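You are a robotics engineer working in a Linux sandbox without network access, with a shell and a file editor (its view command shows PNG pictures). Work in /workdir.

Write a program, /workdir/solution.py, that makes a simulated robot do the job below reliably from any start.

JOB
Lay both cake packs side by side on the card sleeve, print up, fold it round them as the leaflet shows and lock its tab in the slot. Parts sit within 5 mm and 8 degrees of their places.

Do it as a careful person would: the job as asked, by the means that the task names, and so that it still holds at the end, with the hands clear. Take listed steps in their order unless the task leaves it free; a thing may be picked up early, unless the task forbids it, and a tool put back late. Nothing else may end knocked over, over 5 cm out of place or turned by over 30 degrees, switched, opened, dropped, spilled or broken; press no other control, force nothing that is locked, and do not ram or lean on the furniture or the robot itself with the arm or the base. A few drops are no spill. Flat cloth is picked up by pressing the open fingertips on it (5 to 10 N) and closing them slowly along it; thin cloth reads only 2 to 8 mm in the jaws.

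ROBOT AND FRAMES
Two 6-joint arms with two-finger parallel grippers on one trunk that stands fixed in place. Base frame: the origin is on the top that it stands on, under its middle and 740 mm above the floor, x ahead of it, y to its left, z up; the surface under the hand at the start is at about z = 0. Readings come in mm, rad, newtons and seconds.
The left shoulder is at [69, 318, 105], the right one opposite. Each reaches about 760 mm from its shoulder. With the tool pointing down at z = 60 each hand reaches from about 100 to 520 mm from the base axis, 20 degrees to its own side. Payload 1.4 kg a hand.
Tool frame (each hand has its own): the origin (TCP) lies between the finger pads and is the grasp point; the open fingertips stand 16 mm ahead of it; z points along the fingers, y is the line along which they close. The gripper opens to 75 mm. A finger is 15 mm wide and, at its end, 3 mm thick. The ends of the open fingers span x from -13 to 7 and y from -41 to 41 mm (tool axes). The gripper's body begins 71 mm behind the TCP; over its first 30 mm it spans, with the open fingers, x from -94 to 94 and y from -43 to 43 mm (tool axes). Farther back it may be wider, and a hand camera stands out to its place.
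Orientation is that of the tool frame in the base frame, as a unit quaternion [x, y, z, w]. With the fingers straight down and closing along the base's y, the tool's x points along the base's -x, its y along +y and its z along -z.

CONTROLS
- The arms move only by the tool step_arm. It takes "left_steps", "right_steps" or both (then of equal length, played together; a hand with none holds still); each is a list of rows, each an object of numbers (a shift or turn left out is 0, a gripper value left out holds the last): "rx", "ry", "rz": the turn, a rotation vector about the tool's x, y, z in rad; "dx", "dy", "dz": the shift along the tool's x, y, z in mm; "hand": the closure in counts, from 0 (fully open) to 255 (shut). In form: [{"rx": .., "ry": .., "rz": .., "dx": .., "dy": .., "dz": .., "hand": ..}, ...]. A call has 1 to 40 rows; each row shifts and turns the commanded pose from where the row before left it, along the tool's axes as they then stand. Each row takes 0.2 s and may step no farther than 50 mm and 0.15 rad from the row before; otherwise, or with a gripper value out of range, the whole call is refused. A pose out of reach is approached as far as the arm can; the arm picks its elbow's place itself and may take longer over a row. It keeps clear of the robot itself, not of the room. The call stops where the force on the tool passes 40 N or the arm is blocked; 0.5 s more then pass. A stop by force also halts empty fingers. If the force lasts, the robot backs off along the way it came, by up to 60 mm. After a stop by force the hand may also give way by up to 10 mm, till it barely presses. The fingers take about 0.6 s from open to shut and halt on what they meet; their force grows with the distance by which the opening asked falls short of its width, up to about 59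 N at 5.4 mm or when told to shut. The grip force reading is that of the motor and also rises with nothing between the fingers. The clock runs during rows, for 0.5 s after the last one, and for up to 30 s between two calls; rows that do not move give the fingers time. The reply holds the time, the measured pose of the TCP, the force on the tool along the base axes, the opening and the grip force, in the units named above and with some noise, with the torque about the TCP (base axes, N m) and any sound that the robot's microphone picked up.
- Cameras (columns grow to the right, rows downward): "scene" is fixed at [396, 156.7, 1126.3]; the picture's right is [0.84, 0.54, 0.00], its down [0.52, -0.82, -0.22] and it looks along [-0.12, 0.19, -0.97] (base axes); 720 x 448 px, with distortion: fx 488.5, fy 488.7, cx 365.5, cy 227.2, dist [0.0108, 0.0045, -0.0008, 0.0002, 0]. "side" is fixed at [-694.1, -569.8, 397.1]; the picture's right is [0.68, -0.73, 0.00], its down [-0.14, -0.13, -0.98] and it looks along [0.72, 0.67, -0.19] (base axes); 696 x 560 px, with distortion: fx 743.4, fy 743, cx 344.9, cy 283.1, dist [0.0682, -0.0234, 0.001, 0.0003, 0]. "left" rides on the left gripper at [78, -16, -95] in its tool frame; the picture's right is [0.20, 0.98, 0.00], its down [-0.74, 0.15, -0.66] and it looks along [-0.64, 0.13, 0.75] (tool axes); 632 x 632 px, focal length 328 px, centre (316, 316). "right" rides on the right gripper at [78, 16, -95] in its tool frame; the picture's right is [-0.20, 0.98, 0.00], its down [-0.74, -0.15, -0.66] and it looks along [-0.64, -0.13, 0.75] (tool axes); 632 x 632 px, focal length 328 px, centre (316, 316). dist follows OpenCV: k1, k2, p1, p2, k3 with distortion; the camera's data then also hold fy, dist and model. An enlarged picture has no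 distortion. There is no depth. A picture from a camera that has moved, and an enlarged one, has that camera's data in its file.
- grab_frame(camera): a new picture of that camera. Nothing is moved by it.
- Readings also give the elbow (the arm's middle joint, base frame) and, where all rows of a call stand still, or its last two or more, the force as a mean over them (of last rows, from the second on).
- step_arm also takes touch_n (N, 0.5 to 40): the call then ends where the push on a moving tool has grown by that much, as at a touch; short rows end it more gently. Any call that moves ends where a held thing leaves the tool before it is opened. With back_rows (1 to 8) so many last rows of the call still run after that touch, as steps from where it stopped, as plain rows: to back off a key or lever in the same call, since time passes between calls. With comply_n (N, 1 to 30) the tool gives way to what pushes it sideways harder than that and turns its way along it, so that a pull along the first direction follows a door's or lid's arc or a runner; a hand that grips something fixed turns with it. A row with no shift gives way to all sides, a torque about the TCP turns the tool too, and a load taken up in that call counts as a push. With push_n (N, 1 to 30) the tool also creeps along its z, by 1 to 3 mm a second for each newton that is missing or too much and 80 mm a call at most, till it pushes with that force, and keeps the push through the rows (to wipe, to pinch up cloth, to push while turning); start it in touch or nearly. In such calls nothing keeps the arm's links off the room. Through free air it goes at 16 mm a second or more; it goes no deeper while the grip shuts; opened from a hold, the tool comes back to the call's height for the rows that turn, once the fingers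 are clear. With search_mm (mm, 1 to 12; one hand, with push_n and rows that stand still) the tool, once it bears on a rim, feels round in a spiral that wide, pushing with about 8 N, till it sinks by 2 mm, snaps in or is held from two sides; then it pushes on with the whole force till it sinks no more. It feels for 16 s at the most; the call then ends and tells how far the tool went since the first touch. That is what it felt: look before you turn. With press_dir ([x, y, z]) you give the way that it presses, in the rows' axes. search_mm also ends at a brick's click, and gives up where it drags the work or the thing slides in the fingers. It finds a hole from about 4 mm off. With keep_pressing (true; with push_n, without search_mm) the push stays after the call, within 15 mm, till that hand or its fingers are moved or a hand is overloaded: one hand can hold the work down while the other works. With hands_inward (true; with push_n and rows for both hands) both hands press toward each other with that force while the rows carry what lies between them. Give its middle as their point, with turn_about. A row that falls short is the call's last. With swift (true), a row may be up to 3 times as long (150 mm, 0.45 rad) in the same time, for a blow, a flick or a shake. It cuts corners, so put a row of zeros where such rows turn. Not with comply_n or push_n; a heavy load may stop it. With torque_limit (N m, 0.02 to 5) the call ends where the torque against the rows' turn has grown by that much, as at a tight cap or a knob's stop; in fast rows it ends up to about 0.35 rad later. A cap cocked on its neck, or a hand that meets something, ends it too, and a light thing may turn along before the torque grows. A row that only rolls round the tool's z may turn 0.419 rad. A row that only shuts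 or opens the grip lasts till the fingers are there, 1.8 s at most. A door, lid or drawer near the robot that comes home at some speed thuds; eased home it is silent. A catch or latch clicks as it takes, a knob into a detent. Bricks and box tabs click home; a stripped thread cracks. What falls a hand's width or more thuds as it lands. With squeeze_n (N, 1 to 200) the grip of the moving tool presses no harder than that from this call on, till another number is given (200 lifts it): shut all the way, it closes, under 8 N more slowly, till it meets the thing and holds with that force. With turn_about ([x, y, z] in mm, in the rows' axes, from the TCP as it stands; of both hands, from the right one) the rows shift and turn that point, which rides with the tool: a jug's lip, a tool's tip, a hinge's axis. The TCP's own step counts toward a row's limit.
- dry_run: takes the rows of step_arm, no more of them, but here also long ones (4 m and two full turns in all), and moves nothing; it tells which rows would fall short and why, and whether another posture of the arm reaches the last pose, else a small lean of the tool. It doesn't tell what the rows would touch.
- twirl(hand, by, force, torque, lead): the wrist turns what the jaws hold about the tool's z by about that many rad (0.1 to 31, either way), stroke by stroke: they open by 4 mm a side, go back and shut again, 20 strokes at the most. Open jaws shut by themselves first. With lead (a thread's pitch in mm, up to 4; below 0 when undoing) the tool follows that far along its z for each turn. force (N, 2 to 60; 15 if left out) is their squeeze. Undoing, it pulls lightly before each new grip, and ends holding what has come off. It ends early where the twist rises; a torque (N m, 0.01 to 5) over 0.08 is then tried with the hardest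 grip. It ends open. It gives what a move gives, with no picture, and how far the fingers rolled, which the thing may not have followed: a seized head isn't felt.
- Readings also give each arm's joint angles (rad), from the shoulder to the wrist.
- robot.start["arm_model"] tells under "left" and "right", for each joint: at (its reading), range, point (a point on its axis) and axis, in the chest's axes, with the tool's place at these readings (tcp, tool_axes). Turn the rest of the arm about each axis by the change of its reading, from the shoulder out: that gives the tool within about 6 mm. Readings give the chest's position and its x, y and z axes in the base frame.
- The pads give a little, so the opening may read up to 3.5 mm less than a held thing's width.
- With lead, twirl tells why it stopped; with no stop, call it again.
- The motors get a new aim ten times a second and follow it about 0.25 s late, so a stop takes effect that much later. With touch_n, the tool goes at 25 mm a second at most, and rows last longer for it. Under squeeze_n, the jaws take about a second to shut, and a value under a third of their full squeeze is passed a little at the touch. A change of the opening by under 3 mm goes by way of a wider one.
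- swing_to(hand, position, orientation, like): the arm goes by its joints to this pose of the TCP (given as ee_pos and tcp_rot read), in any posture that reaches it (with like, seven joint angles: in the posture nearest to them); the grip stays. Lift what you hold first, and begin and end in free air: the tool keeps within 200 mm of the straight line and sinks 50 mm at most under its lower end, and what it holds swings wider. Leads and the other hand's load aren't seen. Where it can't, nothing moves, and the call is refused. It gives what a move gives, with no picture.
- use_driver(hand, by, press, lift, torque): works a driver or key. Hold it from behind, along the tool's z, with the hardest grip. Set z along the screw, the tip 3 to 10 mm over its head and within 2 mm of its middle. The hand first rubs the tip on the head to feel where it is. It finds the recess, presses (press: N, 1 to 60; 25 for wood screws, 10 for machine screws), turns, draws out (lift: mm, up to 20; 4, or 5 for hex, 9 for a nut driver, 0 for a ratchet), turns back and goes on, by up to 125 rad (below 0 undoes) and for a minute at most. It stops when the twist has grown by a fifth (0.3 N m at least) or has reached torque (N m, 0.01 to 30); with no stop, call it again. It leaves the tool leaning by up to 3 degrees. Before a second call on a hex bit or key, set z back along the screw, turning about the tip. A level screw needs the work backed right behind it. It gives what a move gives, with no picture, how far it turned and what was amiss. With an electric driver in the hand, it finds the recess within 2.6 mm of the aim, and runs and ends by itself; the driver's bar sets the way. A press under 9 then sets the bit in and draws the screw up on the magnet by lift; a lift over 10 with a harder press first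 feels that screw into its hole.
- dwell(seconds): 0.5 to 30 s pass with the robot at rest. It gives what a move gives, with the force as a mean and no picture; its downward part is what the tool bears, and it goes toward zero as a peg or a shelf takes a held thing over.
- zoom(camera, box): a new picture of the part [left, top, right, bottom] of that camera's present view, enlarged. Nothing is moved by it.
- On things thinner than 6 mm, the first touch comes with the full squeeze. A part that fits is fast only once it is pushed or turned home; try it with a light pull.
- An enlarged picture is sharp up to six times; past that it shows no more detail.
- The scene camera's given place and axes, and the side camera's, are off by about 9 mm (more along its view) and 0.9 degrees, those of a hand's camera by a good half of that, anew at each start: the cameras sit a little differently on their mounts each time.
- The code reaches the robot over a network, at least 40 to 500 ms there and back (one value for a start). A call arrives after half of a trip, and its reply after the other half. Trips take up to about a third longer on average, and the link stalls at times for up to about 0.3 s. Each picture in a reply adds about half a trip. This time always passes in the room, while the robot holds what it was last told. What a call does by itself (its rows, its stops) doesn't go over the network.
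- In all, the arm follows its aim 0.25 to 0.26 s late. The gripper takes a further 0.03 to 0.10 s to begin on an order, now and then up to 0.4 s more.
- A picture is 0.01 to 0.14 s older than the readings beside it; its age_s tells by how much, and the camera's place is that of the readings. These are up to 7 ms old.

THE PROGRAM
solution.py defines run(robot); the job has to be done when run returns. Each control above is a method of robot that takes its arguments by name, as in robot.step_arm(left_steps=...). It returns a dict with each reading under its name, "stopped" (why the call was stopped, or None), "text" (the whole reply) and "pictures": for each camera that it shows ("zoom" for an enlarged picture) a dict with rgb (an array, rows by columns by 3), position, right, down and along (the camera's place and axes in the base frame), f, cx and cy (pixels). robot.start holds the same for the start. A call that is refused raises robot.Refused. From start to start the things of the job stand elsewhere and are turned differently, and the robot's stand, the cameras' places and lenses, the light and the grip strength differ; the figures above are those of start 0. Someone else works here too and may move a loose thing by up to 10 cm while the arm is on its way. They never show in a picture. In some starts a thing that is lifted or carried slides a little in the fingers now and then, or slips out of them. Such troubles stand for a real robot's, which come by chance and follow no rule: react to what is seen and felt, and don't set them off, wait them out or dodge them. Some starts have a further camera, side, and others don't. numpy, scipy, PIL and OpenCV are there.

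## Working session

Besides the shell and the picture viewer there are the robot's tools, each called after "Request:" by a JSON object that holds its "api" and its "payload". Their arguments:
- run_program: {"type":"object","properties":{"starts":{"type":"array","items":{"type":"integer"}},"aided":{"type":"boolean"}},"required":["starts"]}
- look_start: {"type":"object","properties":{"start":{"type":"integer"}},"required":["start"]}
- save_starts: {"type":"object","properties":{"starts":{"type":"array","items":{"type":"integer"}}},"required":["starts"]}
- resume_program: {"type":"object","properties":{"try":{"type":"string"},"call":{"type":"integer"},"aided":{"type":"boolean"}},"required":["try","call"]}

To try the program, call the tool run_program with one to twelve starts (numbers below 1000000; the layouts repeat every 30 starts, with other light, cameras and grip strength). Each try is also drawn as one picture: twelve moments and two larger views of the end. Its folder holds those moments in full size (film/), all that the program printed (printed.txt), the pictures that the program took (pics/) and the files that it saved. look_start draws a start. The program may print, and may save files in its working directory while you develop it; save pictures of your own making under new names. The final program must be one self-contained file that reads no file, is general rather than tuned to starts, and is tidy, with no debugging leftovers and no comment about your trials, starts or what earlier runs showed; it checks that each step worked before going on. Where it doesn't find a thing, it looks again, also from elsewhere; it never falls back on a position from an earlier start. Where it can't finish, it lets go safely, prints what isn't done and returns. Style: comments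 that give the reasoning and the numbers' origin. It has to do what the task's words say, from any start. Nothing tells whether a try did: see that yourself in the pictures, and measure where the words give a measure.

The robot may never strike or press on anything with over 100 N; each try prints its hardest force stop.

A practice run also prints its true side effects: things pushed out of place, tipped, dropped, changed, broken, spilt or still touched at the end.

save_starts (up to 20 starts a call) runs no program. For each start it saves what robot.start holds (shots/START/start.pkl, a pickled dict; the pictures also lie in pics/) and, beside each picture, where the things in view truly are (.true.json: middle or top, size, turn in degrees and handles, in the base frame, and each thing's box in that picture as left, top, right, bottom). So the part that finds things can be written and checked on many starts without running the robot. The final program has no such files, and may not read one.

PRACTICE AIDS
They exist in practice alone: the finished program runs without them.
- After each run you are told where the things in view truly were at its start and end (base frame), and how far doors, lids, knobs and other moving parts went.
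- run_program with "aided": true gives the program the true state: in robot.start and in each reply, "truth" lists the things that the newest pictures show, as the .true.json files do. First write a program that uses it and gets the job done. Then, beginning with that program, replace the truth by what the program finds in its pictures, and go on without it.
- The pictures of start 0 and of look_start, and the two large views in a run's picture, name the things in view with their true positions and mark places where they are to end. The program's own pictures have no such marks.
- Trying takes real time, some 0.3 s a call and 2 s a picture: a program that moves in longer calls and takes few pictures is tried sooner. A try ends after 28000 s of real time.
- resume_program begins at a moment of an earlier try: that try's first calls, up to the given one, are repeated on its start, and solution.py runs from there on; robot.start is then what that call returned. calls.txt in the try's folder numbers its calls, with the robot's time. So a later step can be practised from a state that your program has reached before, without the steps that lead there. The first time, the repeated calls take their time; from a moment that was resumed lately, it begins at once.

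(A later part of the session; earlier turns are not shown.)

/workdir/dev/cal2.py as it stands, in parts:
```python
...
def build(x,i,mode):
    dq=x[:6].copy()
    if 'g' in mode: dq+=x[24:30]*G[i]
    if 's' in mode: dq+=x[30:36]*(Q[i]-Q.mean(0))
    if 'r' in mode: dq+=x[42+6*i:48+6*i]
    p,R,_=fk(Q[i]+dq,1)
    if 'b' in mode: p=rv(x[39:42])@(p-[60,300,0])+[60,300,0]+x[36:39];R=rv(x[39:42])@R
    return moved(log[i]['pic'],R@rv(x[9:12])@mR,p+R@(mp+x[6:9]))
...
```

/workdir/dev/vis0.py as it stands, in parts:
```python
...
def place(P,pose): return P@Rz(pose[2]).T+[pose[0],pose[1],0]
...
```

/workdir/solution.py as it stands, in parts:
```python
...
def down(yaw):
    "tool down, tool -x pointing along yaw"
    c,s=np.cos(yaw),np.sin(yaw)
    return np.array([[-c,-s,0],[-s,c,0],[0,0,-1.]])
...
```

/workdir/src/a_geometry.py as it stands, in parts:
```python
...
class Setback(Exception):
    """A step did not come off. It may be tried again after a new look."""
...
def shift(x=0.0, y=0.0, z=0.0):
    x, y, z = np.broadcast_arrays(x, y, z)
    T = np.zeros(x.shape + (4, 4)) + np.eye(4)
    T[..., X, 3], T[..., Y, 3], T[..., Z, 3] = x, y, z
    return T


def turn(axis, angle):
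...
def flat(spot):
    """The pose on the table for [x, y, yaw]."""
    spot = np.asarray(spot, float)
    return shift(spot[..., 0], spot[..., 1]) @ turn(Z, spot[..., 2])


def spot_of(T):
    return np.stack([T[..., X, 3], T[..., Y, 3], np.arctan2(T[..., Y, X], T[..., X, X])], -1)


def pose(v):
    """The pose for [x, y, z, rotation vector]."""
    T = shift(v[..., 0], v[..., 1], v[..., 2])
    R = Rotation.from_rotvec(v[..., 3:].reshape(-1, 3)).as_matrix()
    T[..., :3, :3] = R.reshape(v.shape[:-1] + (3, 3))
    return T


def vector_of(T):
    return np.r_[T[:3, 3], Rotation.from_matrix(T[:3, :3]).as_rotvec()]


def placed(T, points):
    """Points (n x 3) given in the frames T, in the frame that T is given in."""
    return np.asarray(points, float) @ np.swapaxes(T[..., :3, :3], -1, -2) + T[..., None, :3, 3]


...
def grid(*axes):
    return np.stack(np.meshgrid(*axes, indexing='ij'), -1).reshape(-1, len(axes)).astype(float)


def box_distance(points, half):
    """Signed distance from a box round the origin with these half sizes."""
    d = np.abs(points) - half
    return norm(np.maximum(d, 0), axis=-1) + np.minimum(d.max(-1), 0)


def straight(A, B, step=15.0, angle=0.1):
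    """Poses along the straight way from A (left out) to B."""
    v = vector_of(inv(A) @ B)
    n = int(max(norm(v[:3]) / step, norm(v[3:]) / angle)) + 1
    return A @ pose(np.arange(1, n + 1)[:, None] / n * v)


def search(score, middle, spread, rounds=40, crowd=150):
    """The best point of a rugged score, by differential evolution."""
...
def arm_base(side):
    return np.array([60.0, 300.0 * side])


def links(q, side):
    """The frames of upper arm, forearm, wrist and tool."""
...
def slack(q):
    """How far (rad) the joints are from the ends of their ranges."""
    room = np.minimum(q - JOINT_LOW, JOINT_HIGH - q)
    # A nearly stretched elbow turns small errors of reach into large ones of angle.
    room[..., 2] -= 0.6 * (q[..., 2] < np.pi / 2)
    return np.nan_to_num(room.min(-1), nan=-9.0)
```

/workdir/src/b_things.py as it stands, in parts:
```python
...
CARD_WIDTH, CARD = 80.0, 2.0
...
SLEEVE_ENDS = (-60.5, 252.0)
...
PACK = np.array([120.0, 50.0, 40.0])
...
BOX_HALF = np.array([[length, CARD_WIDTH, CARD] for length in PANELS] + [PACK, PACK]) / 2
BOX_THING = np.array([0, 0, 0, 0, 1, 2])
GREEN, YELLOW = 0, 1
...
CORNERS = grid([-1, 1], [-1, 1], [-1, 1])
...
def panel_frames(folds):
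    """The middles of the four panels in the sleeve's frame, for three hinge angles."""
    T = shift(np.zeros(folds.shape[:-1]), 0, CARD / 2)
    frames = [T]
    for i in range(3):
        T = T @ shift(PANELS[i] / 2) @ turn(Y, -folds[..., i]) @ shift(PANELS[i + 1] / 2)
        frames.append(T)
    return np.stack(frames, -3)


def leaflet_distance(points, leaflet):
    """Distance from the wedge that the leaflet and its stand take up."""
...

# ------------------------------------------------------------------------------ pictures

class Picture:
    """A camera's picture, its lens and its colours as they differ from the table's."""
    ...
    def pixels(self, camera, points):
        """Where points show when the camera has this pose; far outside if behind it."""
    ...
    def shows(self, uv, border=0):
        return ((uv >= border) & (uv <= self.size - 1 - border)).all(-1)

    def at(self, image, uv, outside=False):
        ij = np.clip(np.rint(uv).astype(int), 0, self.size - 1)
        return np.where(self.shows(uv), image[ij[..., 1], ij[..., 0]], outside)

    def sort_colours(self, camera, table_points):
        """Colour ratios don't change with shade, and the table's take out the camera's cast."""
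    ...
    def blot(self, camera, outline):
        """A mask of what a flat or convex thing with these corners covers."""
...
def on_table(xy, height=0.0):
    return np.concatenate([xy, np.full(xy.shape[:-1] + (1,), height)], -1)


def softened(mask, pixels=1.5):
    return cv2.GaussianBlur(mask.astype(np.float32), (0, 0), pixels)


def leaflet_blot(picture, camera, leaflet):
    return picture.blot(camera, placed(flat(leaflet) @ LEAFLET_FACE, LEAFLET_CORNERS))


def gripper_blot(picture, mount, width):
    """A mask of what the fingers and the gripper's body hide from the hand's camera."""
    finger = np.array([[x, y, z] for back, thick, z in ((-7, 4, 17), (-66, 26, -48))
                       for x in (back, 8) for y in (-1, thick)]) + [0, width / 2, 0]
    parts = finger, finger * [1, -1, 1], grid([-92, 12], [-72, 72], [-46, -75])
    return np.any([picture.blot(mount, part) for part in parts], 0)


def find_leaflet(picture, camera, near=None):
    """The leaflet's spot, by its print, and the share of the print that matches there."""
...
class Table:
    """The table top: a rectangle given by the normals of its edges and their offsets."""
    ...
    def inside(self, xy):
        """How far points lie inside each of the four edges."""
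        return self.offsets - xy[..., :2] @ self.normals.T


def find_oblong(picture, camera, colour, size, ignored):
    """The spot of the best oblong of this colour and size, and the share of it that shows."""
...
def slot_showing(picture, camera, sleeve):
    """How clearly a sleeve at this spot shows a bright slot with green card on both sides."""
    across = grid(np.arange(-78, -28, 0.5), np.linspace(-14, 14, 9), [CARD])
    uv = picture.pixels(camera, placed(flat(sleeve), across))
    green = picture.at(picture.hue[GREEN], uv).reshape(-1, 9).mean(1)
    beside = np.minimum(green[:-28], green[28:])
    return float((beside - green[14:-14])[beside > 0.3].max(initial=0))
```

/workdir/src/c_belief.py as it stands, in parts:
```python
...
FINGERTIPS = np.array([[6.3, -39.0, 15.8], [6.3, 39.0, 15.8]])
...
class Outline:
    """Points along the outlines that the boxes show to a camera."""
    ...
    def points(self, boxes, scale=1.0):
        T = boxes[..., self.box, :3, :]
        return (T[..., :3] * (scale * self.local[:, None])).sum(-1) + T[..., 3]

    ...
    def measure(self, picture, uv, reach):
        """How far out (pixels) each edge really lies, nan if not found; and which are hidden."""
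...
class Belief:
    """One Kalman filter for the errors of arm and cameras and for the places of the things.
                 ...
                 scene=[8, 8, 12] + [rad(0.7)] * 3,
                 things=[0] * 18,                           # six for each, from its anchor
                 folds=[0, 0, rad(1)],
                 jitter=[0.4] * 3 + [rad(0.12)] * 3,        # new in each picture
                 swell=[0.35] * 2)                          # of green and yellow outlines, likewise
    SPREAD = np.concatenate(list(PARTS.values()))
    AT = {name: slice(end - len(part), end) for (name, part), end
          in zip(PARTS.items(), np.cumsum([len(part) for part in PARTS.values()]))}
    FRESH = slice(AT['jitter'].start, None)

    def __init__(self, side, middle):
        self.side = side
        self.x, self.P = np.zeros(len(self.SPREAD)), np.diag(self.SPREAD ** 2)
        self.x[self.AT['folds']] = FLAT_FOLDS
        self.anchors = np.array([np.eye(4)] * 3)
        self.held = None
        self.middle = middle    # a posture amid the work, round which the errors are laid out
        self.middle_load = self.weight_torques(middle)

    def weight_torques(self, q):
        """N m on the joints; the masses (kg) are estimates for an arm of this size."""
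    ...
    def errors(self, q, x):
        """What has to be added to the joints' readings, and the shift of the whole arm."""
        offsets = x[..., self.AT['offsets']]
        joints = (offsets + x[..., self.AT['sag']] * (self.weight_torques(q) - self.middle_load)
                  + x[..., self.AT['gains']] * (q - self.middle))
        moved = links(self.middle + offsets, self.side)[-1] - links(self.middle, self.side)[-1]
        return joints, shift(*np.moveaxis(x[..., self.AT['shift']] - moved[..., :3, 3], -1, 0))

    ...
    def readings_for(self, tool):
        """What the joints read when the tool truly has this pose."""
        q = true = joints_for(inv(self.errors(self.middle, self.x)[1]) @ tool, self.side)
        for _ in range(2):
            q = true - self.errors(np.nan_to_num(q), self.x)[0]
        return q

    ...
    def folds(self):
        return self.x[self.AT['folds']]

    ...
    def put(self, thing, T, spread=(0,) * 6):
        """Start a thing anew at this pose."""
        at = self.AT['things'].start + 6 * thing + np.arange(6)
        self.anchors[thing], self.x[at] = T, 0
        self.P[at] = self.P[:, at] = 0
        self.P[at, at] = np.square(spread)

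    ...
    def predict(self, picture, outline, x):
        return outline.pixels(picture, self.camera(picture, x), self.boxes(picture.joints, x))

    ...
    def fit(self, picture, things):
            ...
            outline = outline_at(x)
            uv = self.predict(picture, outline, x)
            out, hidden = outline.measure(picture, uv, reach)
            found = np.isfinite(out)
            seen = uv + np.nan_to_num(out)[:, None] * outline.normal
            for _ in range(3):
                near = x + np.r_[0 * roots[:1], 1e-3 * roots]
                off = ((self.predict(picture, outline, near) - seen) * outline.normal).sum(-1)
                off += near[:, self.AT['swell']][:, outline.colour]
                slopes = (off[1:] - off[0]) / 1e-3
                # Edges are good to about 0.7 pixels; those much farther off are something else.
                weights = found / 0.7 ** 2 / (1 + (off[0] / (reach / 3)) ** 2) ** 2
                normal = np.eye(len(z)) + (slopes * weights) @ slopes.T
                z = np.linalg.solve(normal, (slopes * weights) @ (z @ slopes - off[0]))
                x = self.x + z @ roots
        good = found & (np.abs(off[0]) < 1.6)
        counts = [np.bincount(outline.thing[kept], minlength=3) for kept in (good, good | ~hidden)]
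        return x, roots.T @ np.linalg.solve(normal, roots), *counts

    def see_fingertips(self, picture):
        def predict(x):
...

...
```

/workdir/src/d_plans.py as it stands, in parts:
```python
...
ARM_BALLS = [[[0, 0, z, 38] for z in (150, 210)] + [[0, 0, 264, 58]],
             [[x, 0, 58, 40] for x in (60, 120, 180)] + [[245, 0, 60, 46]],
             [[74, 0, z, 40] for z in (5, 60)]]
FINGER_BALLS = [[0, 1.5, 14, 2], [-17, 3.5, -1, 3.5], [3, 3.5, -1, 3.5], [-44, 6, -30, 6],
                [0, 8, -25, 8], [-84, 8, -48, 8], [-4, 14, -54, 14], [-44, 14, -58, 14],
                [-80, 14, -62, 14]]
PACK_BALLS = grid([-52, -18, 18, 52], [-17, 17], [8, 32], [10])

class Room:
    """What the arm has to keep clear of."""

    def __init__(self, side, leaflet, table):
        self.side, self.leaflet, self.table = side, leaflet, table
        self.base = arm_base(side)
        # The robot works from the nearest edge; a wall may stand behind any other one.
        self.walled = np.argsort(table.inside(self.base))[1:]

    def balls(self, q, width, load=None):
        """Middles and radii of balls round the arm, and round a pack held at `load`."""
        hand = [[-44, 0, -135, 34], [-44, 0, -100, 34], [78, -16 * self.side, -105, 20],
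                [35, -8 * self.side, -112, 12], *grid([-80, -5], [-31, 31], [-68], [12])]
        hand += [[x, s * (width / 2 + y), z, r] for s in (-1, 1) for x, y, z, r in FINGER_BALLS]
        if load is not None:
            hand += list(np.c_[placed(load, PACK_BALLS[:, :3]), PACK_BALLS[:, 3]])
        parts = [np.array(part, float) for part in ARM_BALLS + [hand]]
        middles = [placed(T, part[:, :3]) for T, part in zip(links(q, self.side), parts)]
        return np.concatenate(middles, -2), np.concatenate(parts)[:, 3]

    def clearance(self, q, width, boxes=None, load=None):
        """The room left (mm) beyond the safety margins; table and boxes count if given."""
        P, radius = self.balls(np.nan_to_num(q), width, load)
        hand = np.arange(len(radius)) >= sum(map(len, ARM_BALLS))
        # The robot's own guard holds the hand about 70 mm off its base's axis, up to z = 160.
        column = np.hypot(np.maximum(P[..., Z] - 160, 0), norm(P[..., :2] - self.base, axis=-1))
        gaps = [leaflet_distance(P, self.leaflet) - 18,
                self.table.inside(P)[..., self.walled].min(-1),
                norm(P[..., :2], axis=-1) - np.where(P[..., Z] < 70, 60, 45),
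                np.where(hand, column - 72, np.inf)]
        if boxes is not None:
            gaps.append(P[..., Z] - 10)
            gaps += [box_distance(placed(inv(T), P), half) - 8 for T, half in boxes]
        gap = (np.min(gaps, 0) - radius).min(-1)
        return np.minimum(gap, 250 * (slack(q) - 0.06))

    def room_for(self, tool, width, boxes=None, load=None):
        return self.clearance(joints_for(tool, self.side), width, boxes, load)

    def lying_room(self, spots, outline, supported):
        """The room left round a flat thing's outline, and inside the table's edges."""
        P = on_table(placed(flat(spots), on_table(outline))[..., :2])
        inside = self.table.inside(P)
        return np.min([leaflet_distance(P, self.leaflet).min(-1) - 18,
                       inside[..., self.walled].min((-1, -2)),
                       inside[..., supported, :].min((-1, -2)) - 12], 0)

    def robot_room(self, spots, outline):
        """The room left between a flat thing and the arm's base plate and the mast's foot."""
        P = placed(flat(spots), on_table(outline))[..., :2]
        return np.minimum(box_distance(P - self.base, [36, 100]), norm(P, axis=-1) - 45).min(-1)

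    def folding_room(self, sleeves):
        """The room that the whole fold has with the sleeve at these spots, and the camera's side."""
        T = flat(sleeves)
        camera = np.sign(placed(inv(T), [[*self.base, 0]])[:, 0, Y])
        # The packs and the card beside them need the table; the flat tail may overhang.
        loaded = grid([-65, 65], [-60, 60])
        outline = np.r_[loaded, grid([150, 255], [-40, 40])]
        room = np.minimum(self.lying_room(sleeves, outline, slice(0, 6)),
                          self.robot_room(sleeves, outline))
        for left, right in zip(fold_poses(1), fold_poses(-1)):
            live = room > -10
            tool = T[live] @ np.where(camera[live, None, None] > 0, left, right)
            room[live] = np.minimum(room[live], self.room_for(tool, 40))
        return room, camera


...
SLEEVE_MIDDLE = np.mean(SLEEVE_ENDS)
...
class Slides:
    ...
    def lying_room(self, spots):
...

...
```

```bash
cd /workdir; python3 - <<'EOF'
import re
p='src/d_plans.py';s=open(p).read()
a=s.index('class Room:');b=s.index('    def lying_room(self, spots, outline, supported):')
s=s[:a]+'''class Room:
    """What the arm has to keep clear of. Postures are given as the joints read them."""

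    def __init__(self, belief, leaflet, table, idle):
        self.side, self.leaflet, self.table = belief.side, leaflet, table
        self.base = arm_base(self.side)
        self.offsets, self.moved = belief.errors(belief.middle, belief.x)
        # The robot works from the nearest edge; a wall may stand behind any other one.
        self.walled = np.argsort(table.inside(self.base))[1:]
        # Two balls of 110 mm cover the forearm's end and the hand of the arm that stays idle.
        _, _, wrist, tool = links(idle, -self.side)
        self.idle = wrist[:3, 3], placed(tool, [[0, 0, -70]])[0]

    def frames(self, q):
        return [self.moved @ T for T in links(q + self.offsets, self.side)]

    def joints_for(self, tool):
        return joints_for(inv(self.moved) @ tool, self.side) - self.offsets

    def balls(self, q, width, load=None):
        """Middles and radii of balls round the arm, and round a pack held at `load`."""
        hand = [[-44, 0, -135, 34], [-44, 0, -100, 34], [78, -16 * self.side, -105, 20],
                [35, -8 * self.side, -112, 12], *grid([-80, -5], [-31, 31], [-68], [12])]
        hand += [[x, s * (width / 2 + y), z, r] for s in (-1, 1) for x, y, z, r in FINGER_BALLS]
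        if load is not None:
            hand += list(np.c_[placed(load, PACK_BALLS[:, :3]), PACK_BALLS[:, 3]])
        parts = [np.array(part, float) for part in ARM_BALLS + [hand]]
        frames = self.frames(q)
        middles = [placed(T, part[:, :3]) for T, part in zip(frames, parts)]
        as_read = placed(links(q, self.side)[-1], parts[-1][:, :3])
        return np.concatenate(middles, -2), np.concatenate(parts)[:, 3], as_read

    def clearance(self, q, width, boxes=None, load=None):
        """The room left (mm) beyond the safety margins; table and boxes count if given."""
        P, radius, hand = self.balls(np.nan_to_num(q), width, load)
        gaps = [leaflet_distance(P, self.leaflet) - 18,
                self.table.inside(P)[..., self.walled].min(-1),
                norm(P[..., :2], axis=-1) - np.where(P[..., Z] < 70, 60, 45)]
        gaps += [norm(P - middle, axis=-1) - 110 for middle in self.idle]
        if boxes is not None:
            gaps.append(P[..., Z] - 10)
            gaps += [box_distance(placed(inv(T), P), half) - 8 for T, half in boxes]
        # The robot's own guard holds the hand about 70 mm off its base's axis, up to z = 160.
        column = np.hypot(np.maximum(hand[..., Z] - 160, 0), norm(hand[..., :2] - self.base, axis=-1))
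        return np.min([(np.min(gaps, 0) - radius).min(-1),
                       (column - 72 - radius[-column.shape[-1]:]).min(-1),
                       400 * (slack(q) - 0.04)], 0)

    def room_for(self, tool, width, boxes=None, load=None):
        return self.clearance(self.joints_for(tool), width, boxes, load)

    def route(self, start, goal, margin, width, boxes, load=None):
        """A smooth path of the joints that keeps `margin` mm of room, less near its ends."""
        def curves(bends, t):
            t = t[:, None]
            return ((1 - t) * start + t * goal
                    + 3 * t * (1 - t) * ((1 - t) * bends[:, None, :6] + t * bends[:, None, 6:]))

        def rating(bends, count):
            q = curves(bends, np.linspace(0, 1, count))
            tips = placed(links(q, self.side)[-1], [[0, 0, TIP], [0, 0, -120]])
            steps = norm(np.diff(tips, axis=1, prepend=tips[:, :1]), axis=-1).max(-1)
            gone, room = np.cumsum(steps, -1), self.clearance(q, width, boxes, load)
            wanted = np.minimum(room[:, :1] + 0.25 * gone, room[:, -1:] + 0.25 * (gone[:, -1:] - gone))
            short = np.maximum(np.minimum(wanted, margin) - room, 0)
            # A pack is carried low, so that it comes to no harm if it slips out.
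            height = 0 if load is None else 6 * tips[:, :, 0, Z].mean(-1)
            return short.max(-1), gone[:, -1] + height + 15 * short.max(-1) + 30 * short.mean(-1)

        count = int(np.clip(np.abs(goal - start).max() / 0.07, 10, 36))
        bends = np.zeros(12)
        if load is not None or rating(bends[None], 2 * count)[0] > 1:
            bends = search(lambda bends: -rating(bends, count)[1], bends, 0.3, 30, 48)[0]
            if rating(bends[None], 3 * count)[0] > margin + 6:
                raise Setback('the arm finds no free way')
        # It starts and ends gently, in rows of at most 30 mm and 0.1 rad.
        q = curves(bends[None], np.linspace(0, 1, 50))[0]
        length = norm(np.diff(links(q, self.side)[-1][:, :3, 3], axis=0), axis=-1).sum()
        rows = int(1.5 * max(length / 30, np.abs(np.diff(q, axis=0)).sum(0).max() / 0.1)) + 3
        return curves(bends[None], 0.5 - 0.5 * np.cos(np.linspace(0, np.pi, rows + 1)[1:]))[0]

'''+s[b:]
open(p,'w').write(s)
p='src/b_things.py';s=open(p).read()
s=s.replace("grid([-92, 12], [-72, 72], [-46, -75])","grid([-92, 12], [-72, 72], [-62, -75])")
open(p,'w').write(s)
p='src/c_belief.py';s=open(p).read()
s=s.replace("off += near[:, self.AT['swell']][:, outline.colour]","off += (near[:, self.AT['swell']] + self.SWELL)[:, outline.colour]")
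s=s.replace("    FRESH = slice(AT['jitter'].start, None)\n","    FRESH = slice(AT['jitter'].start, None)\n    SWELL = np.array([-0.45, -0.7])     # pixels: rounded, shaded edges show a little inside\n")
s=s.replace("good = found & (np.abs(off[0]) < 1.6)","good = found & (np.abs(off[0]) < 2.0)")
open(p,'w').write(s)
EOF
cat > src/e_motion.py <<'EOF'


# ---------------------------------------------------------------------------- moving the arm

def pose_read(reply, name):
    T = shift(*reply[name + '_ee_pos'])
    T[:3, :3] = Rotation.from_quat(reply[name + '_tcp_rot']).as_matrix()
    return T


ARM_NAMES = {1: 'left', -1: 'right'}


class Arm:
    """Drives one arm so that its joints come to read what is asked for.

    Friction leaves each joint short of its command, and weight pulls it down. Both are
    learnt from the moves through free air and added to the commands.
    """

    def __init__(self, robot, side, weight_torques):
        self.robot, self.side, self.name = robot, side, ARM_NAMES[side]
        self.weight_torques = weight_torques
        self.take(robot.start)
        self.aim = links(self.q, side)[-1]          # the commanded pose that rows start from
        self.goal, self.heading, self.trim = self.q, np.zeros(6), np.zeros(6)
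        # The sums of a ridge regression for each joint, on heading, weight and a constant.
        self.squares, self.products = np.array([np.diag([0.2, 1.0, 0.5])] * 6), np.zeros((6, 3))

    def take(self, reply):
        self.q = joints_for(pose_read(reply, self.name), self.side)
        self.width = reply[self.name + '_grip_width']
        self.clicked = 'click' in reply['text']

    def causes(self):
        return np.stack([self.heading, self.weight_torques(self.goal), np.ones(6)], -1)

    def lead(self):
        """How far the command has to be ahead of the goal."""
        return (np.linalg.solve(self.squares, self.products[..., None])[..., 0] * self.causes()).sum(-1)

    def learn(self):
        causes, lag = self.causes(), joints_for(self.aim, self.side) - self.q
        if np.abs(lag).max() < 0.1:
            self.squares = self.squares + causes[:, :, None] * causes[:, None]
            self.products = self.products + causes * lag[:, None]

    def head_for(self, q, change, least):
        """The rows that take the command on to this goal."""
        self.heading = np.where(np.abs(change) > least, np.sign(change), self.heading)
        self.goal, rows = q, []
        for T in straight(self.aim, links(q + self.lead() + self.trim, self.side)[-1], 45, 0.14):
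            step = vector_of(inv(self.aim) @ T).tolist()
            rows.append(dict(zip(('dx', 'dy', 'dz', 'rx', 'ry', 'rz'), step)))
            self.aim = T
        return rows

    def send(self, rows, **options):
        for first in range(0, len(rows), 40):
            reply = self.robot.step_arm(**{self.name + '_steps': rows[first:first + 40]}, **options)
            self.take(reply)
            if reply['stopped']:
                # After a stop the robot's command lies where the hand has got to.
                self.aim, self.goal, self.trim = links(self.q, self.side)[-1], self.q, np.zeros(6)
                raise Setback(f"the arm was stopped ({reply['stopped']})")

    @staticmethod
    def closure(width):
        return int(np.clip(round(255 * (1 - width / OPEN)), 0, 255))

    def follow(self, path, width=None, **options):
        """Go through these postures, one to a row, and take up this opening on the way."""
        if not (slack(path) > -0.05).all():
            raise Setback('the hand cannot reach that far')
        rows = [row for q in path for row in self.head_for(q, q - self.goal, 4e-4)]
        if width is not None:
            rows[0]['hand'] = self.closure(width)
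        self.send(rows, **options)

    def grip(self, width, squeeze=200):
        self.send([{'hand': self.closure(width)}, {}], squeeze_n=squeeze)

    def miss(self):
        """How far (mm) the fingertips are from their goal."""
        tips = placed(links(np.array([self.q, self.goal]), self.side)[-1], FINGERTIPS)
        return norm(tips[0] - tips[1], axis=-1).max()

    def settle(self, within=1.2):
        """Trim the command till the hand is there. Only for a hand that touches nothing."""
        for _ in range(3):
            if self.miss() < within:
                break
            if self.miss() > 25:
                raise Setback('the hand is held back')
            error = self.goal - self.q
            self.trim = self.trim + 0.9 * error
            self.send(self.head_for(self.goal, error, 3e-3))
EOF
cat > src/f_job.py <<'EOF'


# ------------------------------------------------------------------------------------ the job

SLEEVE, PACKS = 0, (1, 2)
NAMES = 'the sleeve', 'a pack', 'a pack'


def between(waypoints, steps):
    """Rows that lead through the waypoints, no column changing by more than its step."""
    waypoints = np.array(waypoints, float)
    return np.concatenate([np.linspace(a, b, int(np.max(np.abs(b - a) / steps)) + 2)[1:]
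                           for a, b in zip(waypoints, waypoints[1:])])


class Cell:
    """The robot with what it knows: how it looks at things and gets from place to place."""

    def __init__(self, robot):
        self.robot = robot
        scene = self.scene_picture(robot.start['pictures']['scene'])
        self.leaflet, share = find_leaflet(scene, scene.given)
        if share < 0.3:
            raise Setback('the leaflet is not to be seen')
        # The arm on whose side most of the green and yellow lies does the job.
        cells = on_table(grid(np.arange(-400, 700, 6), np.arange(-800, 800, 6)))
        coloured = scene.mask.any(0) & ~leaflet_blot(scene, scene.given, self.leaflet)
        cells = cells[scene.at(coloured, scene.pixels(scene.given, cells))]
        if not len(cells):
            raise Setback('nothing lies on the table')
        self.standing = np.median(cells[:, :2], 0)
        side = 1 if self.standing[Y] > 0 else -1
        self.idle = joints_for(pose_read(robot.start, ARM_NAMES[-side]), -side)
        azimuth = np.arctan2(*(self.standing - arm_base(side))[::-1])
        self.belief = Belief(side, np.array([-side * azimuth, 0.5, 1.7, 0.8, np.pi / 2, 0]))
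        self.arm = Arm(robot, side, self.belief.weight_torques)
        self.lens = Picture(robot.start['pictures'][self.arm.name])
        self.mount = inv(pose_read(robot.start, self.arm.name)) @ self.lens.given
        self.scenes, self.lost, self.margin = [scene], {SLEEVE, *PACKS}, 40
        self.measure_room()

    @staticmethod
    def scene_picture(data):
        picture = Picture(data)
        picture.mount, picture.joints = None, None
        return picture.sort_colours(picture.given, on_table(grid(range(-200, 300, 12), range(-300, 300, 12))))

    def measure_room(self):
        """Find leaflet and table anew, with the scene camera's pose as it is now known."""
        camera = self.belief.camera(self.scenes[0])
        self.leaflet = max((find_leaflet(picture, camera, self.leaflet) for picture in self.scenes[:3]),
                           key=lambda found: found[1])[0]
        table = Table(self.scenes[:3], camera, self.leaflet, [self.standing])
        self.room = Room(self.belief, self.leaflet, table, self.idle)

    # ---- moving

    def tool(self):
        return self.belief.tool(self.arm.q)

    def obstacles(self, without=()):
        boxes = zip(self.belief.boxes(self.arm.q), BOX_HALF, BOX_THING)
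        return [(T, half) for T, half, thing in boxes
                if thing not in {*self.lost, *without, self.belief.held}]

    def load(self):
        return self.belief.things()[self.belief.held] if self.belief.held else None

    def travel(self, q, width=None):
        """Go round all obstacles to this posture, and take up this opening on the way."""
        arm = self.arm
        path = self.room.route(arm.goal, q, self.margin, max(arm.width, width or 0),
                               self.obstacles(), self.load())
        arm.trim = np.zeros(6)
        arm.follow(path, width)
        arm.learn()
        if arm.miss() > 40:
            raise Setback('the hand did not get there')

    def travel_to(self, tool, width=None):
        q = self.belief.readings_for(tool)
        if not slack(q) > 0:
            raise Setback('the hand cannot reach that far')
        self.travel(q, width)

    def glide(self, tools, width=None, **options):
        self.arm.follow(self.belief.readings_for(np.asarray(tools)), width, **options)

    def go(self, tool, step=12.0, width=None, **options):
        """Go straight to this pose."""
        self.glide(straight(self.belief.tool(self.arm.goal), tool, step, 0.008 * step), width, **options)

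    def rise(self, mm, step=12.0, width=None):
        self.go(shift(z=mm) @ self.belief.tool(self.arm.goal), step, width)

    def press(self, tool, depth=5.0):
        """Bear down on what lies at this pose. The arm gives about 1 mm for each newton."""
        self.go(shift(z=5) @ tool)
        self.arm.settle(1.5)
        sunk = depth
        for _ in range(3):
            self.go(shift(z=-sunk) @ tool, 5)
            beyond = self.tool()[Z, 3] - tool[Z, 3] + sunk
            if beyond > 0.7 * depth:
                break
            sunk += depth - beyond
        return shift(z=-sunk)

    # ---- looking

    def hand_picture(self):
        picture = Picture(self.robot.grab_frame(camera=self.arm.name)['pictures'][self.arm.name])
        picture.mount = self.mount
        picture.joints = joints_for(picture.given @ inv(self.mount), self.arm.side)
        camera = self.belief.camera(picture)
        cells = camera[:2, 3] + grid(range(-400, 400, 12), range(-400, 400, 12))
        picture.sort_colours(camera, on_table(cells[self.room.table.inside(cells).min(-1) > 20]))
        mount = self.mount @ pose(self.belief.x[Belief.AT['mount']])
        picture.blind = (leaflet_blot(picture, camera, self.leaflet)
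                         | gripper_blot(picture, mount, self.arm.width))
        return picture

    def glance(self, things=(SLEEVE, *PACKS)):
        """Look from where the hand is. Returns the things that showed well."""
        picture = self.hand_picture()
        if self.arm.width > OPEN - 1:
            self.belief.see_fingertips(picture)
        shown, belied = self.belief.see(picture, [thing for thing in things if thing not in self.lost])
        self.doubted = belied
        return shown

    def viewpoint(self, points, unlike=()):
        """A nearby posture from which the hand's camera sees these points, other than `unlike`."""
        room, lens, middle = self.room, self.lens, points.mean(0)
        lens.light = lens.rgb[..., 0]
        hidden = gripper_blot(lens, self.mount, OPEN)
        boxes = self.obstacles()

        def score(q):
            camera = room.frames(q)[-1] @ self.mount
            uv = lens.pixels(camera, points)
            ray = camera[:, :3, 3] - middle
            distance = norm(ray, axis=-1)
            sight = middle + ray[:, None] * np.array([[0.25], [0.5], [0.75]])
            merit = (12 * (lens.shows(uv, 25) & ~lens.at(hidden, uv)).mean(-1)
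                     + 2 * (ray * -camera[:, :3, Z]).sum(-1) / distance
                     + 5 * np.minimum(ray[:, Z] / distance, 0.75) - distance / 120
                     - 5 * (leaflet_distance(sight, self.leaflet).min(-1) < 30)
                     - 0.7 * norm(q - self.arm.goal, axis=-1)
                     - np.maximum(self.margin + 5 - room.clearance(q, OPEN, boxes), 0) / 3)
            for before in unlike:
                merit += 2.5 * np.minimum(norm((q - before)[:, 3:], axis=-1), 1.2)
            return merit
        return search(score, self.arm.goal, 0.5, 40, 64)[0]

    def outline(self, things):
        boxes = self.belief.boxes(self.arm.q)
        return np.concatenate([placed(T, CORNERS * half) for T, half, thing
                               in zip(boxes, BOX_HALF, BOX_THING) if thing in things])

    def look(self, things):
        """Measure these things with the hand's camera; those that don't show are searched for."""
        tried, wanted = [], set(things)
        for _ in range(5):
            self.find()
            self.travel(self.viewpoint(self.outline(wanted), tried), OPEN)
            tried.append(self.arm.goal)
            wanted -= self.glance()
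            if not wanted:
                return
            if len(tried) > 1:
                self.lost |= wanted & self.doubted
        raise Setback(f'{NAMES[min(wanted)]} cannot be made out')

    def step_aside(self, points):
        """Lift the arm out of the scene camera's view of these points."""
        scene, boxes = self.scenes[0], self.obstacles()
        spots = scene.pixels(scene.given, points)

        def score(q):
            P = self.room.balls(q, OPEN)[0]
            apart = norm(scene.pixels(scene.given, P[:, :15, None]) - spots, axis=-1).min(1)
            return (np.minimum(apart, 70).mean(-1) / 8 - 0.5 * norm(q - self.arm.goal, axis=-1)
                    - np.maximum(130 - P[..., Z].min(-1), 0) / 10
                    - np.maximum(self.margin + 25 - self.room.clearance(q, OPEN, boxes), 0) / 5)
        self.travel(search(score, self.arm.goal, 0.6, 30, 64)[0], OPEN)

    def pick_out(self, picture, camera):
        """Search a picture for the lost things. Returns the best guesses for those still lost."""
        ignored = softened(leaflet_blot(picture, camera, self.leaflet)) > 0.05
        guesses = []
        for thing in sorted(self.lost):
            if thing == SLEEVE:
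                middle, share = find_oblong(picture, camera, GREEN, [np.ptp(SLEEVE_ENDS), CARD_WIDTH, CARD], ignored)
                ends = spot_of(flat(middle) @ turn(Z, np.array([0, np.pi])) @ shift(-SLEEVE_MIDDLE))
                slots = [slot_showing(picture, camera, end) for end in ends]
                spot, found = ends[np.argmax(slots)], share > 0.6 and abs(slots[0] - slots[1]) > 0.05
            else:
                for other in set(PACKS) - self.lost:
                    box = self.belief.boxes(self.arm.q)[3 + other]
                    ignored = ignored | picture.blot(camera, placed(box, CORNERS * (PACK / 2 + 5)))
                spot, share = find_oblong(picture, camera, YELLOW, PACK, ignored)
                found = share > 0.55
            if found:
                self.lost.remove(thing)
                self.belief.put(thing, flat(spot), [25, 25, 0, 0, 0, 0.12])
                self.belief.see(picture, [thing])
            elif share > 0.1:
                guesses.append(spot)
        return guesses

    def find(self):
        """Find the lost things: with the scene camera and the arm aside, or with the hand's."""
        hiding, tried, guesses = [], [], []
        for attempt in range(8):
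            if not self.lost:
                return
            if attempt % 2 and guesses:
                round_it = placed(flat(guesses[0]), on_table(grid([-150, 50, 250], [-80, 80])))
                self.travel(self.viewpoint(round_it, tried), OPEN)
                tried.append(self.arm.goal)
                picture = self.hand_picture()
            else:
                hiding.append(self.room.balls(self.arm.q, OPEN)[0][:15])
                self.step_aside(np.concatenate(hiding + [on_table(np.tile(self.standing, (15, 1)))]))
                picture = self.scene_picture(self.robot.grab_frame(camera='scene')['pictures']['scene'])
                picture.joints = self.arm.q
                picture.blind = leaflet_blot(picture, self.belief.camera(picture), self.leaflet)
                self.scenes.append(picture)
                if len(self.scenes) == 2:
                    self.measure_room()
            guesses = self.pick_out(picture, self.belief.camera(picture)) or guesses
        raise Setback(f'{NAMES[min(self.lost)]} is not to be found')

    def survey(self):
        """Find everything, and calibrate the arm on views with the wrist in different postures."""
        self.find()
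        tried = []
        for things in ((SLEEVE, *PACKS), (SLEEVE,), PACKS, (SLEEVE,)):
            self.travel(self.viewpoint(self.outline(things), tried), OPEN)
            tried.append(self.arm.goal)
            self.glance()
        self.measure_room()
        self.margin = 14
EOF
cat > dev/build.sh <<'EOF'
#!/bin/bash
# usage: build.sh [dev files...]
cd /workdir; cat src/[a-z]_*.py "$@" > solution.py; python3 -m py_compile solution.py && wc -l solution.py
EOF
chmod +x dev/build.sh
cat > dev/hook.py <<'EOF'


# ======================= dev hooks
import pickle, time as _time, traceback
np.set_printoptions(precision=1, suppress=True, linewidth=220)
TRUTH = {}
LOG = []
class Spy:
    def __init__(s, robot):
        s._r = robot; s.start = robot.start; s.Refused = robot.Refused; s.n = 0; s.note(robot.start)
    def note(s, r):
        s.last = r
        for t in r.get('truth') or []:
            if t['name'] != 'cake pack': TRUTH[t['name']] = t
        P = [t for t in r.get('truth') or [] if t['name'] == 'cake pack']
        if r.get('truth'): TRUTH['packs'] = P
        return r
    def __getattr__(s, k):
        def call(**kw):
            s.n += 1
            r = s.note(getattr(s._r, k)(**kw))
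            for l in r['text'].split('\n'):
                if l.startswith('heard'): print('   ', s.n, l)
            return r
        return call
def _sp(t): return np.r_[t['centre'][:2], rad(t['yaw'])]
def truth_line(B=None):
    if 'card sleeve' not in TRUTH: return ''
    S = flat(_sp(TRUTH['card sleeve'])); o = f"T{np.r_[S[:2,3], TRUTH['card sleeve']['yaw']].round().astype(int)}"
    if TRUTH['card sleeve']['tilt']: o += f" tilt{TRUTH['card sleeve']['tilt']}"
    o += ' f' + str([round(TRUTH.get('card sleeve ' + k, {}).get('now', -99)) for k in ('side wall', 'top panel', 'tab wall')])
    for t in TRUTH.get('packs', []):
        e = spot_of(inv(S) @ flat(_sp(t))); o += f" P({e[0]:.1f},{e[1]:.1f},{t['centre'][2]:.0f}/{np.degrees(e[2])%180:.0f}" + (f" tilt{t['tilt']}" if t['tilt'] else '') + ')'
    return o
def belief_line(c):
    B = c.belief; th = B.things()
    if B.held: th[B.held] = c.tool() @ th[B.held]
    s = spot_of(th[0]); o = f"B{np.r_[s[:2], np.degrees(s[2])].round().astype(int)} f{np.degrees(B.folds()).round().astype(int)}"
    for T in th[1:]:
        e = spot_of(inv(th[0]) @ T); o += f" P({e[0]:.1f},{e[1]:.1f},{T[2,3]+20:.0f}/{np.degrees(e[2])%180:.0f})"
    return o
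def overlay(B, p):
    im = p.rgb[..., ::-1].astype('B').copy(); im[p.blind, 2] = 120
    try:
        o = Outline(p, B.camera(p), B.boxes(p.joints), (0, 1, 2), p.blind); uv = B.predict(p, o, B.x); out, h = o.measure(p, uv, 3)
        for a, b, c in zip(uv, out, h): cv2.circle(im, tuple(np.int32(a + .5)), 1, (255, 0, 0) if c and not abs(b) < 2.4 else (0, 255, 0) if abs(b) < 2.4 else (0, 0, 255), -1)
    except Exception as e: print('overlay', e)
    return im
CELL = []
_see = Belief.see; _fit = Belief.fit; _depth = [0]
def fit(B, p, things):
    r = _fit(B, p, things); B._last = r[2], r[3]; return r
def see(B, p, things=(0, 1, 2)):
    if _depth[0]: return _see(B, p, things)
    c = CELL[0]; t0 = _time.process_time(); before = B.tool(c.arm.q); rel0 = inv(before) @ B.things()[0]
    state = pickle.dumps(B)
    _depth[0] = 1
    try: r = _see(B, p, things)
    finally: _depth[0] = 0
    n = c.robot.n; jump = (inv(B.things()[0]) @ B.tool(c.arm.q) - inv(rel0))[:3, 3]
    print(f"{n} see {'scene' if p.mount is None else 'hand'} {list(things)} ok{sorted(r[0])} no{sorted(r[1])} {B._last[0]}/{B._last[1]} {_time.process_time()-t0:.1f}s jump{jump} {belief_line(c)}\n        {truth_line()}")
    cv2.imwrite(f'ov{n:03d}.jpg', overlay(B, p))
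    pickle.dump(dict(B=pickle.loads(state).__dict__, things=things, p={k: (v.astype('B') if k == 'rgb' else v) for k, v in p.__dict__.items() if k in ('rgb', 'given', 'focal', 'centre', 'distortion', 'size', 'mount', 'joints')}, blind=np.packbits(p.blind), truth=dict(TRUTH)), open(f'see{n:03d}.pkl', 'wb'))
    return r
Belief.see = see; Belief.fit = fit
_learn = Arm.learn
def learn(a):
    LOG.append((a.goal.copy(), a.heading.copy(), joints_for(a.aim, a.side) - a.q, a.weight_torques(a.goal)))
    print(a.robot.n, 'travel miss %.1f' % a.miss(), 'lag', (joints_for(a.aim, a.side) - a.q) * 1e3, 'head', a.heading.astype(int), 'err', (a.goal - a.q) * 1e3)
    _learn(a)
Arm.learn = learn
_mr = Cell.measure_room
def mr(c):
    CELL[:] = [c]; _mr(c)
    print('room leaflet', c.leaflet[:2], np.degrees(c.leaflet[2]).round(), 'edges', c.room.table.inside(c.room.base), 'offsets', np.degrees(c.belief.x[:6]), 'shift', c.belief.x[Belief.AT['shift']], 'true leaflet', spot_of(flat(_sp(TRUTH['twin pack leaflet'])) @ shift(0, -96))[:2] if 'twin pack leaflet' in TRUTH else '')
Cell.measure_room = mr
EOF
cat > dev/t_survey.py <<'EOF'
def run(robot):
    robot = Spy(robot)
    try:
        c = Cell(robot); c.survey()
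        for i in range(3): c.look([i])
        print(robot.last.keys())
    except Exception: traceback.print_exc(file=__import__('sys').stdout)
    pickle.dump(LOG, open('lag.pkl', 'wb'))
EOF
dev/build.sh dev/hook.py dev/t_survey.py
```

```text
1461 solution.py
```

Request:
{"api": "run_program", "payload": {"starts": [29], "aided": true}}

```text
start 29: the program ran to its end; ended at 6 s after 2 calls; force stops 0; side effects: none; picture: runs/032_start29/film.png
truly, at the start (base frame, mm): card sleeve middle [228.0, 286.0, 1.0], turned -135.0 degrees; cake pack middle [390.0, 533.0, 20.0], turned 119.0 degrees; cake pack middle [517.0, 381.0, 20.0], turned 135.0 degrees; twin pack leaflet middle [391.0, 76.0, 133.0], turned -137.0 degrees; card sleeve side wall middle [170.0, 228.0, 1.0], turned to -0.0 degrees (shut 90.0, open 0.0)
truly, at the end (base frame, mm): card sleeve middle [228.0, 286.0, 1.0], turned -135.0 degrees; cake pack middle [390.0, 533.0, 20.0], turned 119.0 degrees; cake pack middle [517.0, 381.0, 20.0], turned 135.0 degrees; twin pack leaflet middle [391.0, 76.0, 133.0], turned -137.0 degrees
truly, parts that move: card sleeve side wall turns from 90 (shut) to 0 (open) degrees: -0 at the start, -0 to -0 on the way, -0 at the end
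room leaflet [328.6 146.5] -136.0 edges [565.4  66.3 258.6 637.7] offsets [0. 0. 0. 0. 0. 0.] shift [0. 0. 0.] true leaflet [325.5 146.2]
1 travel miss 4.2 lag [  1.6   3.6 -16.5   8.5   9.3   2.8] head [-1 -1 -1 -1  1  1] err [  1.6   3.6 -16.5   8.5   9.3   2.8]
room leaflet [328.6 146.5] -136.0 edges [565.4  66.3 258.6 637.7] offsets [0. 0. 0. 0. 0. 0.] shift [0. 0. 0.] true leaflet [325.5 146.2]
Traceback (most recent call last):
  File "solution.py", line 1457, in run
    c = Cell(robot); c.survey()
                     ~~~~~~~~^^
  File "solution.py", line 1370, in survey
    self.find()
    ~~~~~~~~~^^
  File "solution.py", line 1365, in find
    guesses = self.pick_out(picture, self.belief.camera(picture)) or guesses
              ~~~~~~~~~~~~~^^^^^^^^^^^^^^^^^^^^^^^^^^^^^^^^^^^^^^
  File "solution.py", line 1340, in pick_out
    self.belief.see(picture, [thing])
    ~~~~~~~~~~~~~~~^^^^^^^^^^^^^^^^^^
  File "solution.py", line 1433, in see
    state = pickle.dumps(B)
_pickle.PicklingError: Can't pickle <class '<run_path>.Belief'>: import of module '<run_path>' failed
```

```bash
cd /workdir; sed -i 's/state = pickle.dumps(B)/state = pickle.dumps(B.__dict__)/; s/B=pickle.loads(state).__dict__/B=pickle.loads(state)/' dev/hook.py; dev/build.sh dev/hook.py dev/t_survey.py
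```

```text
1461 solution.py
```

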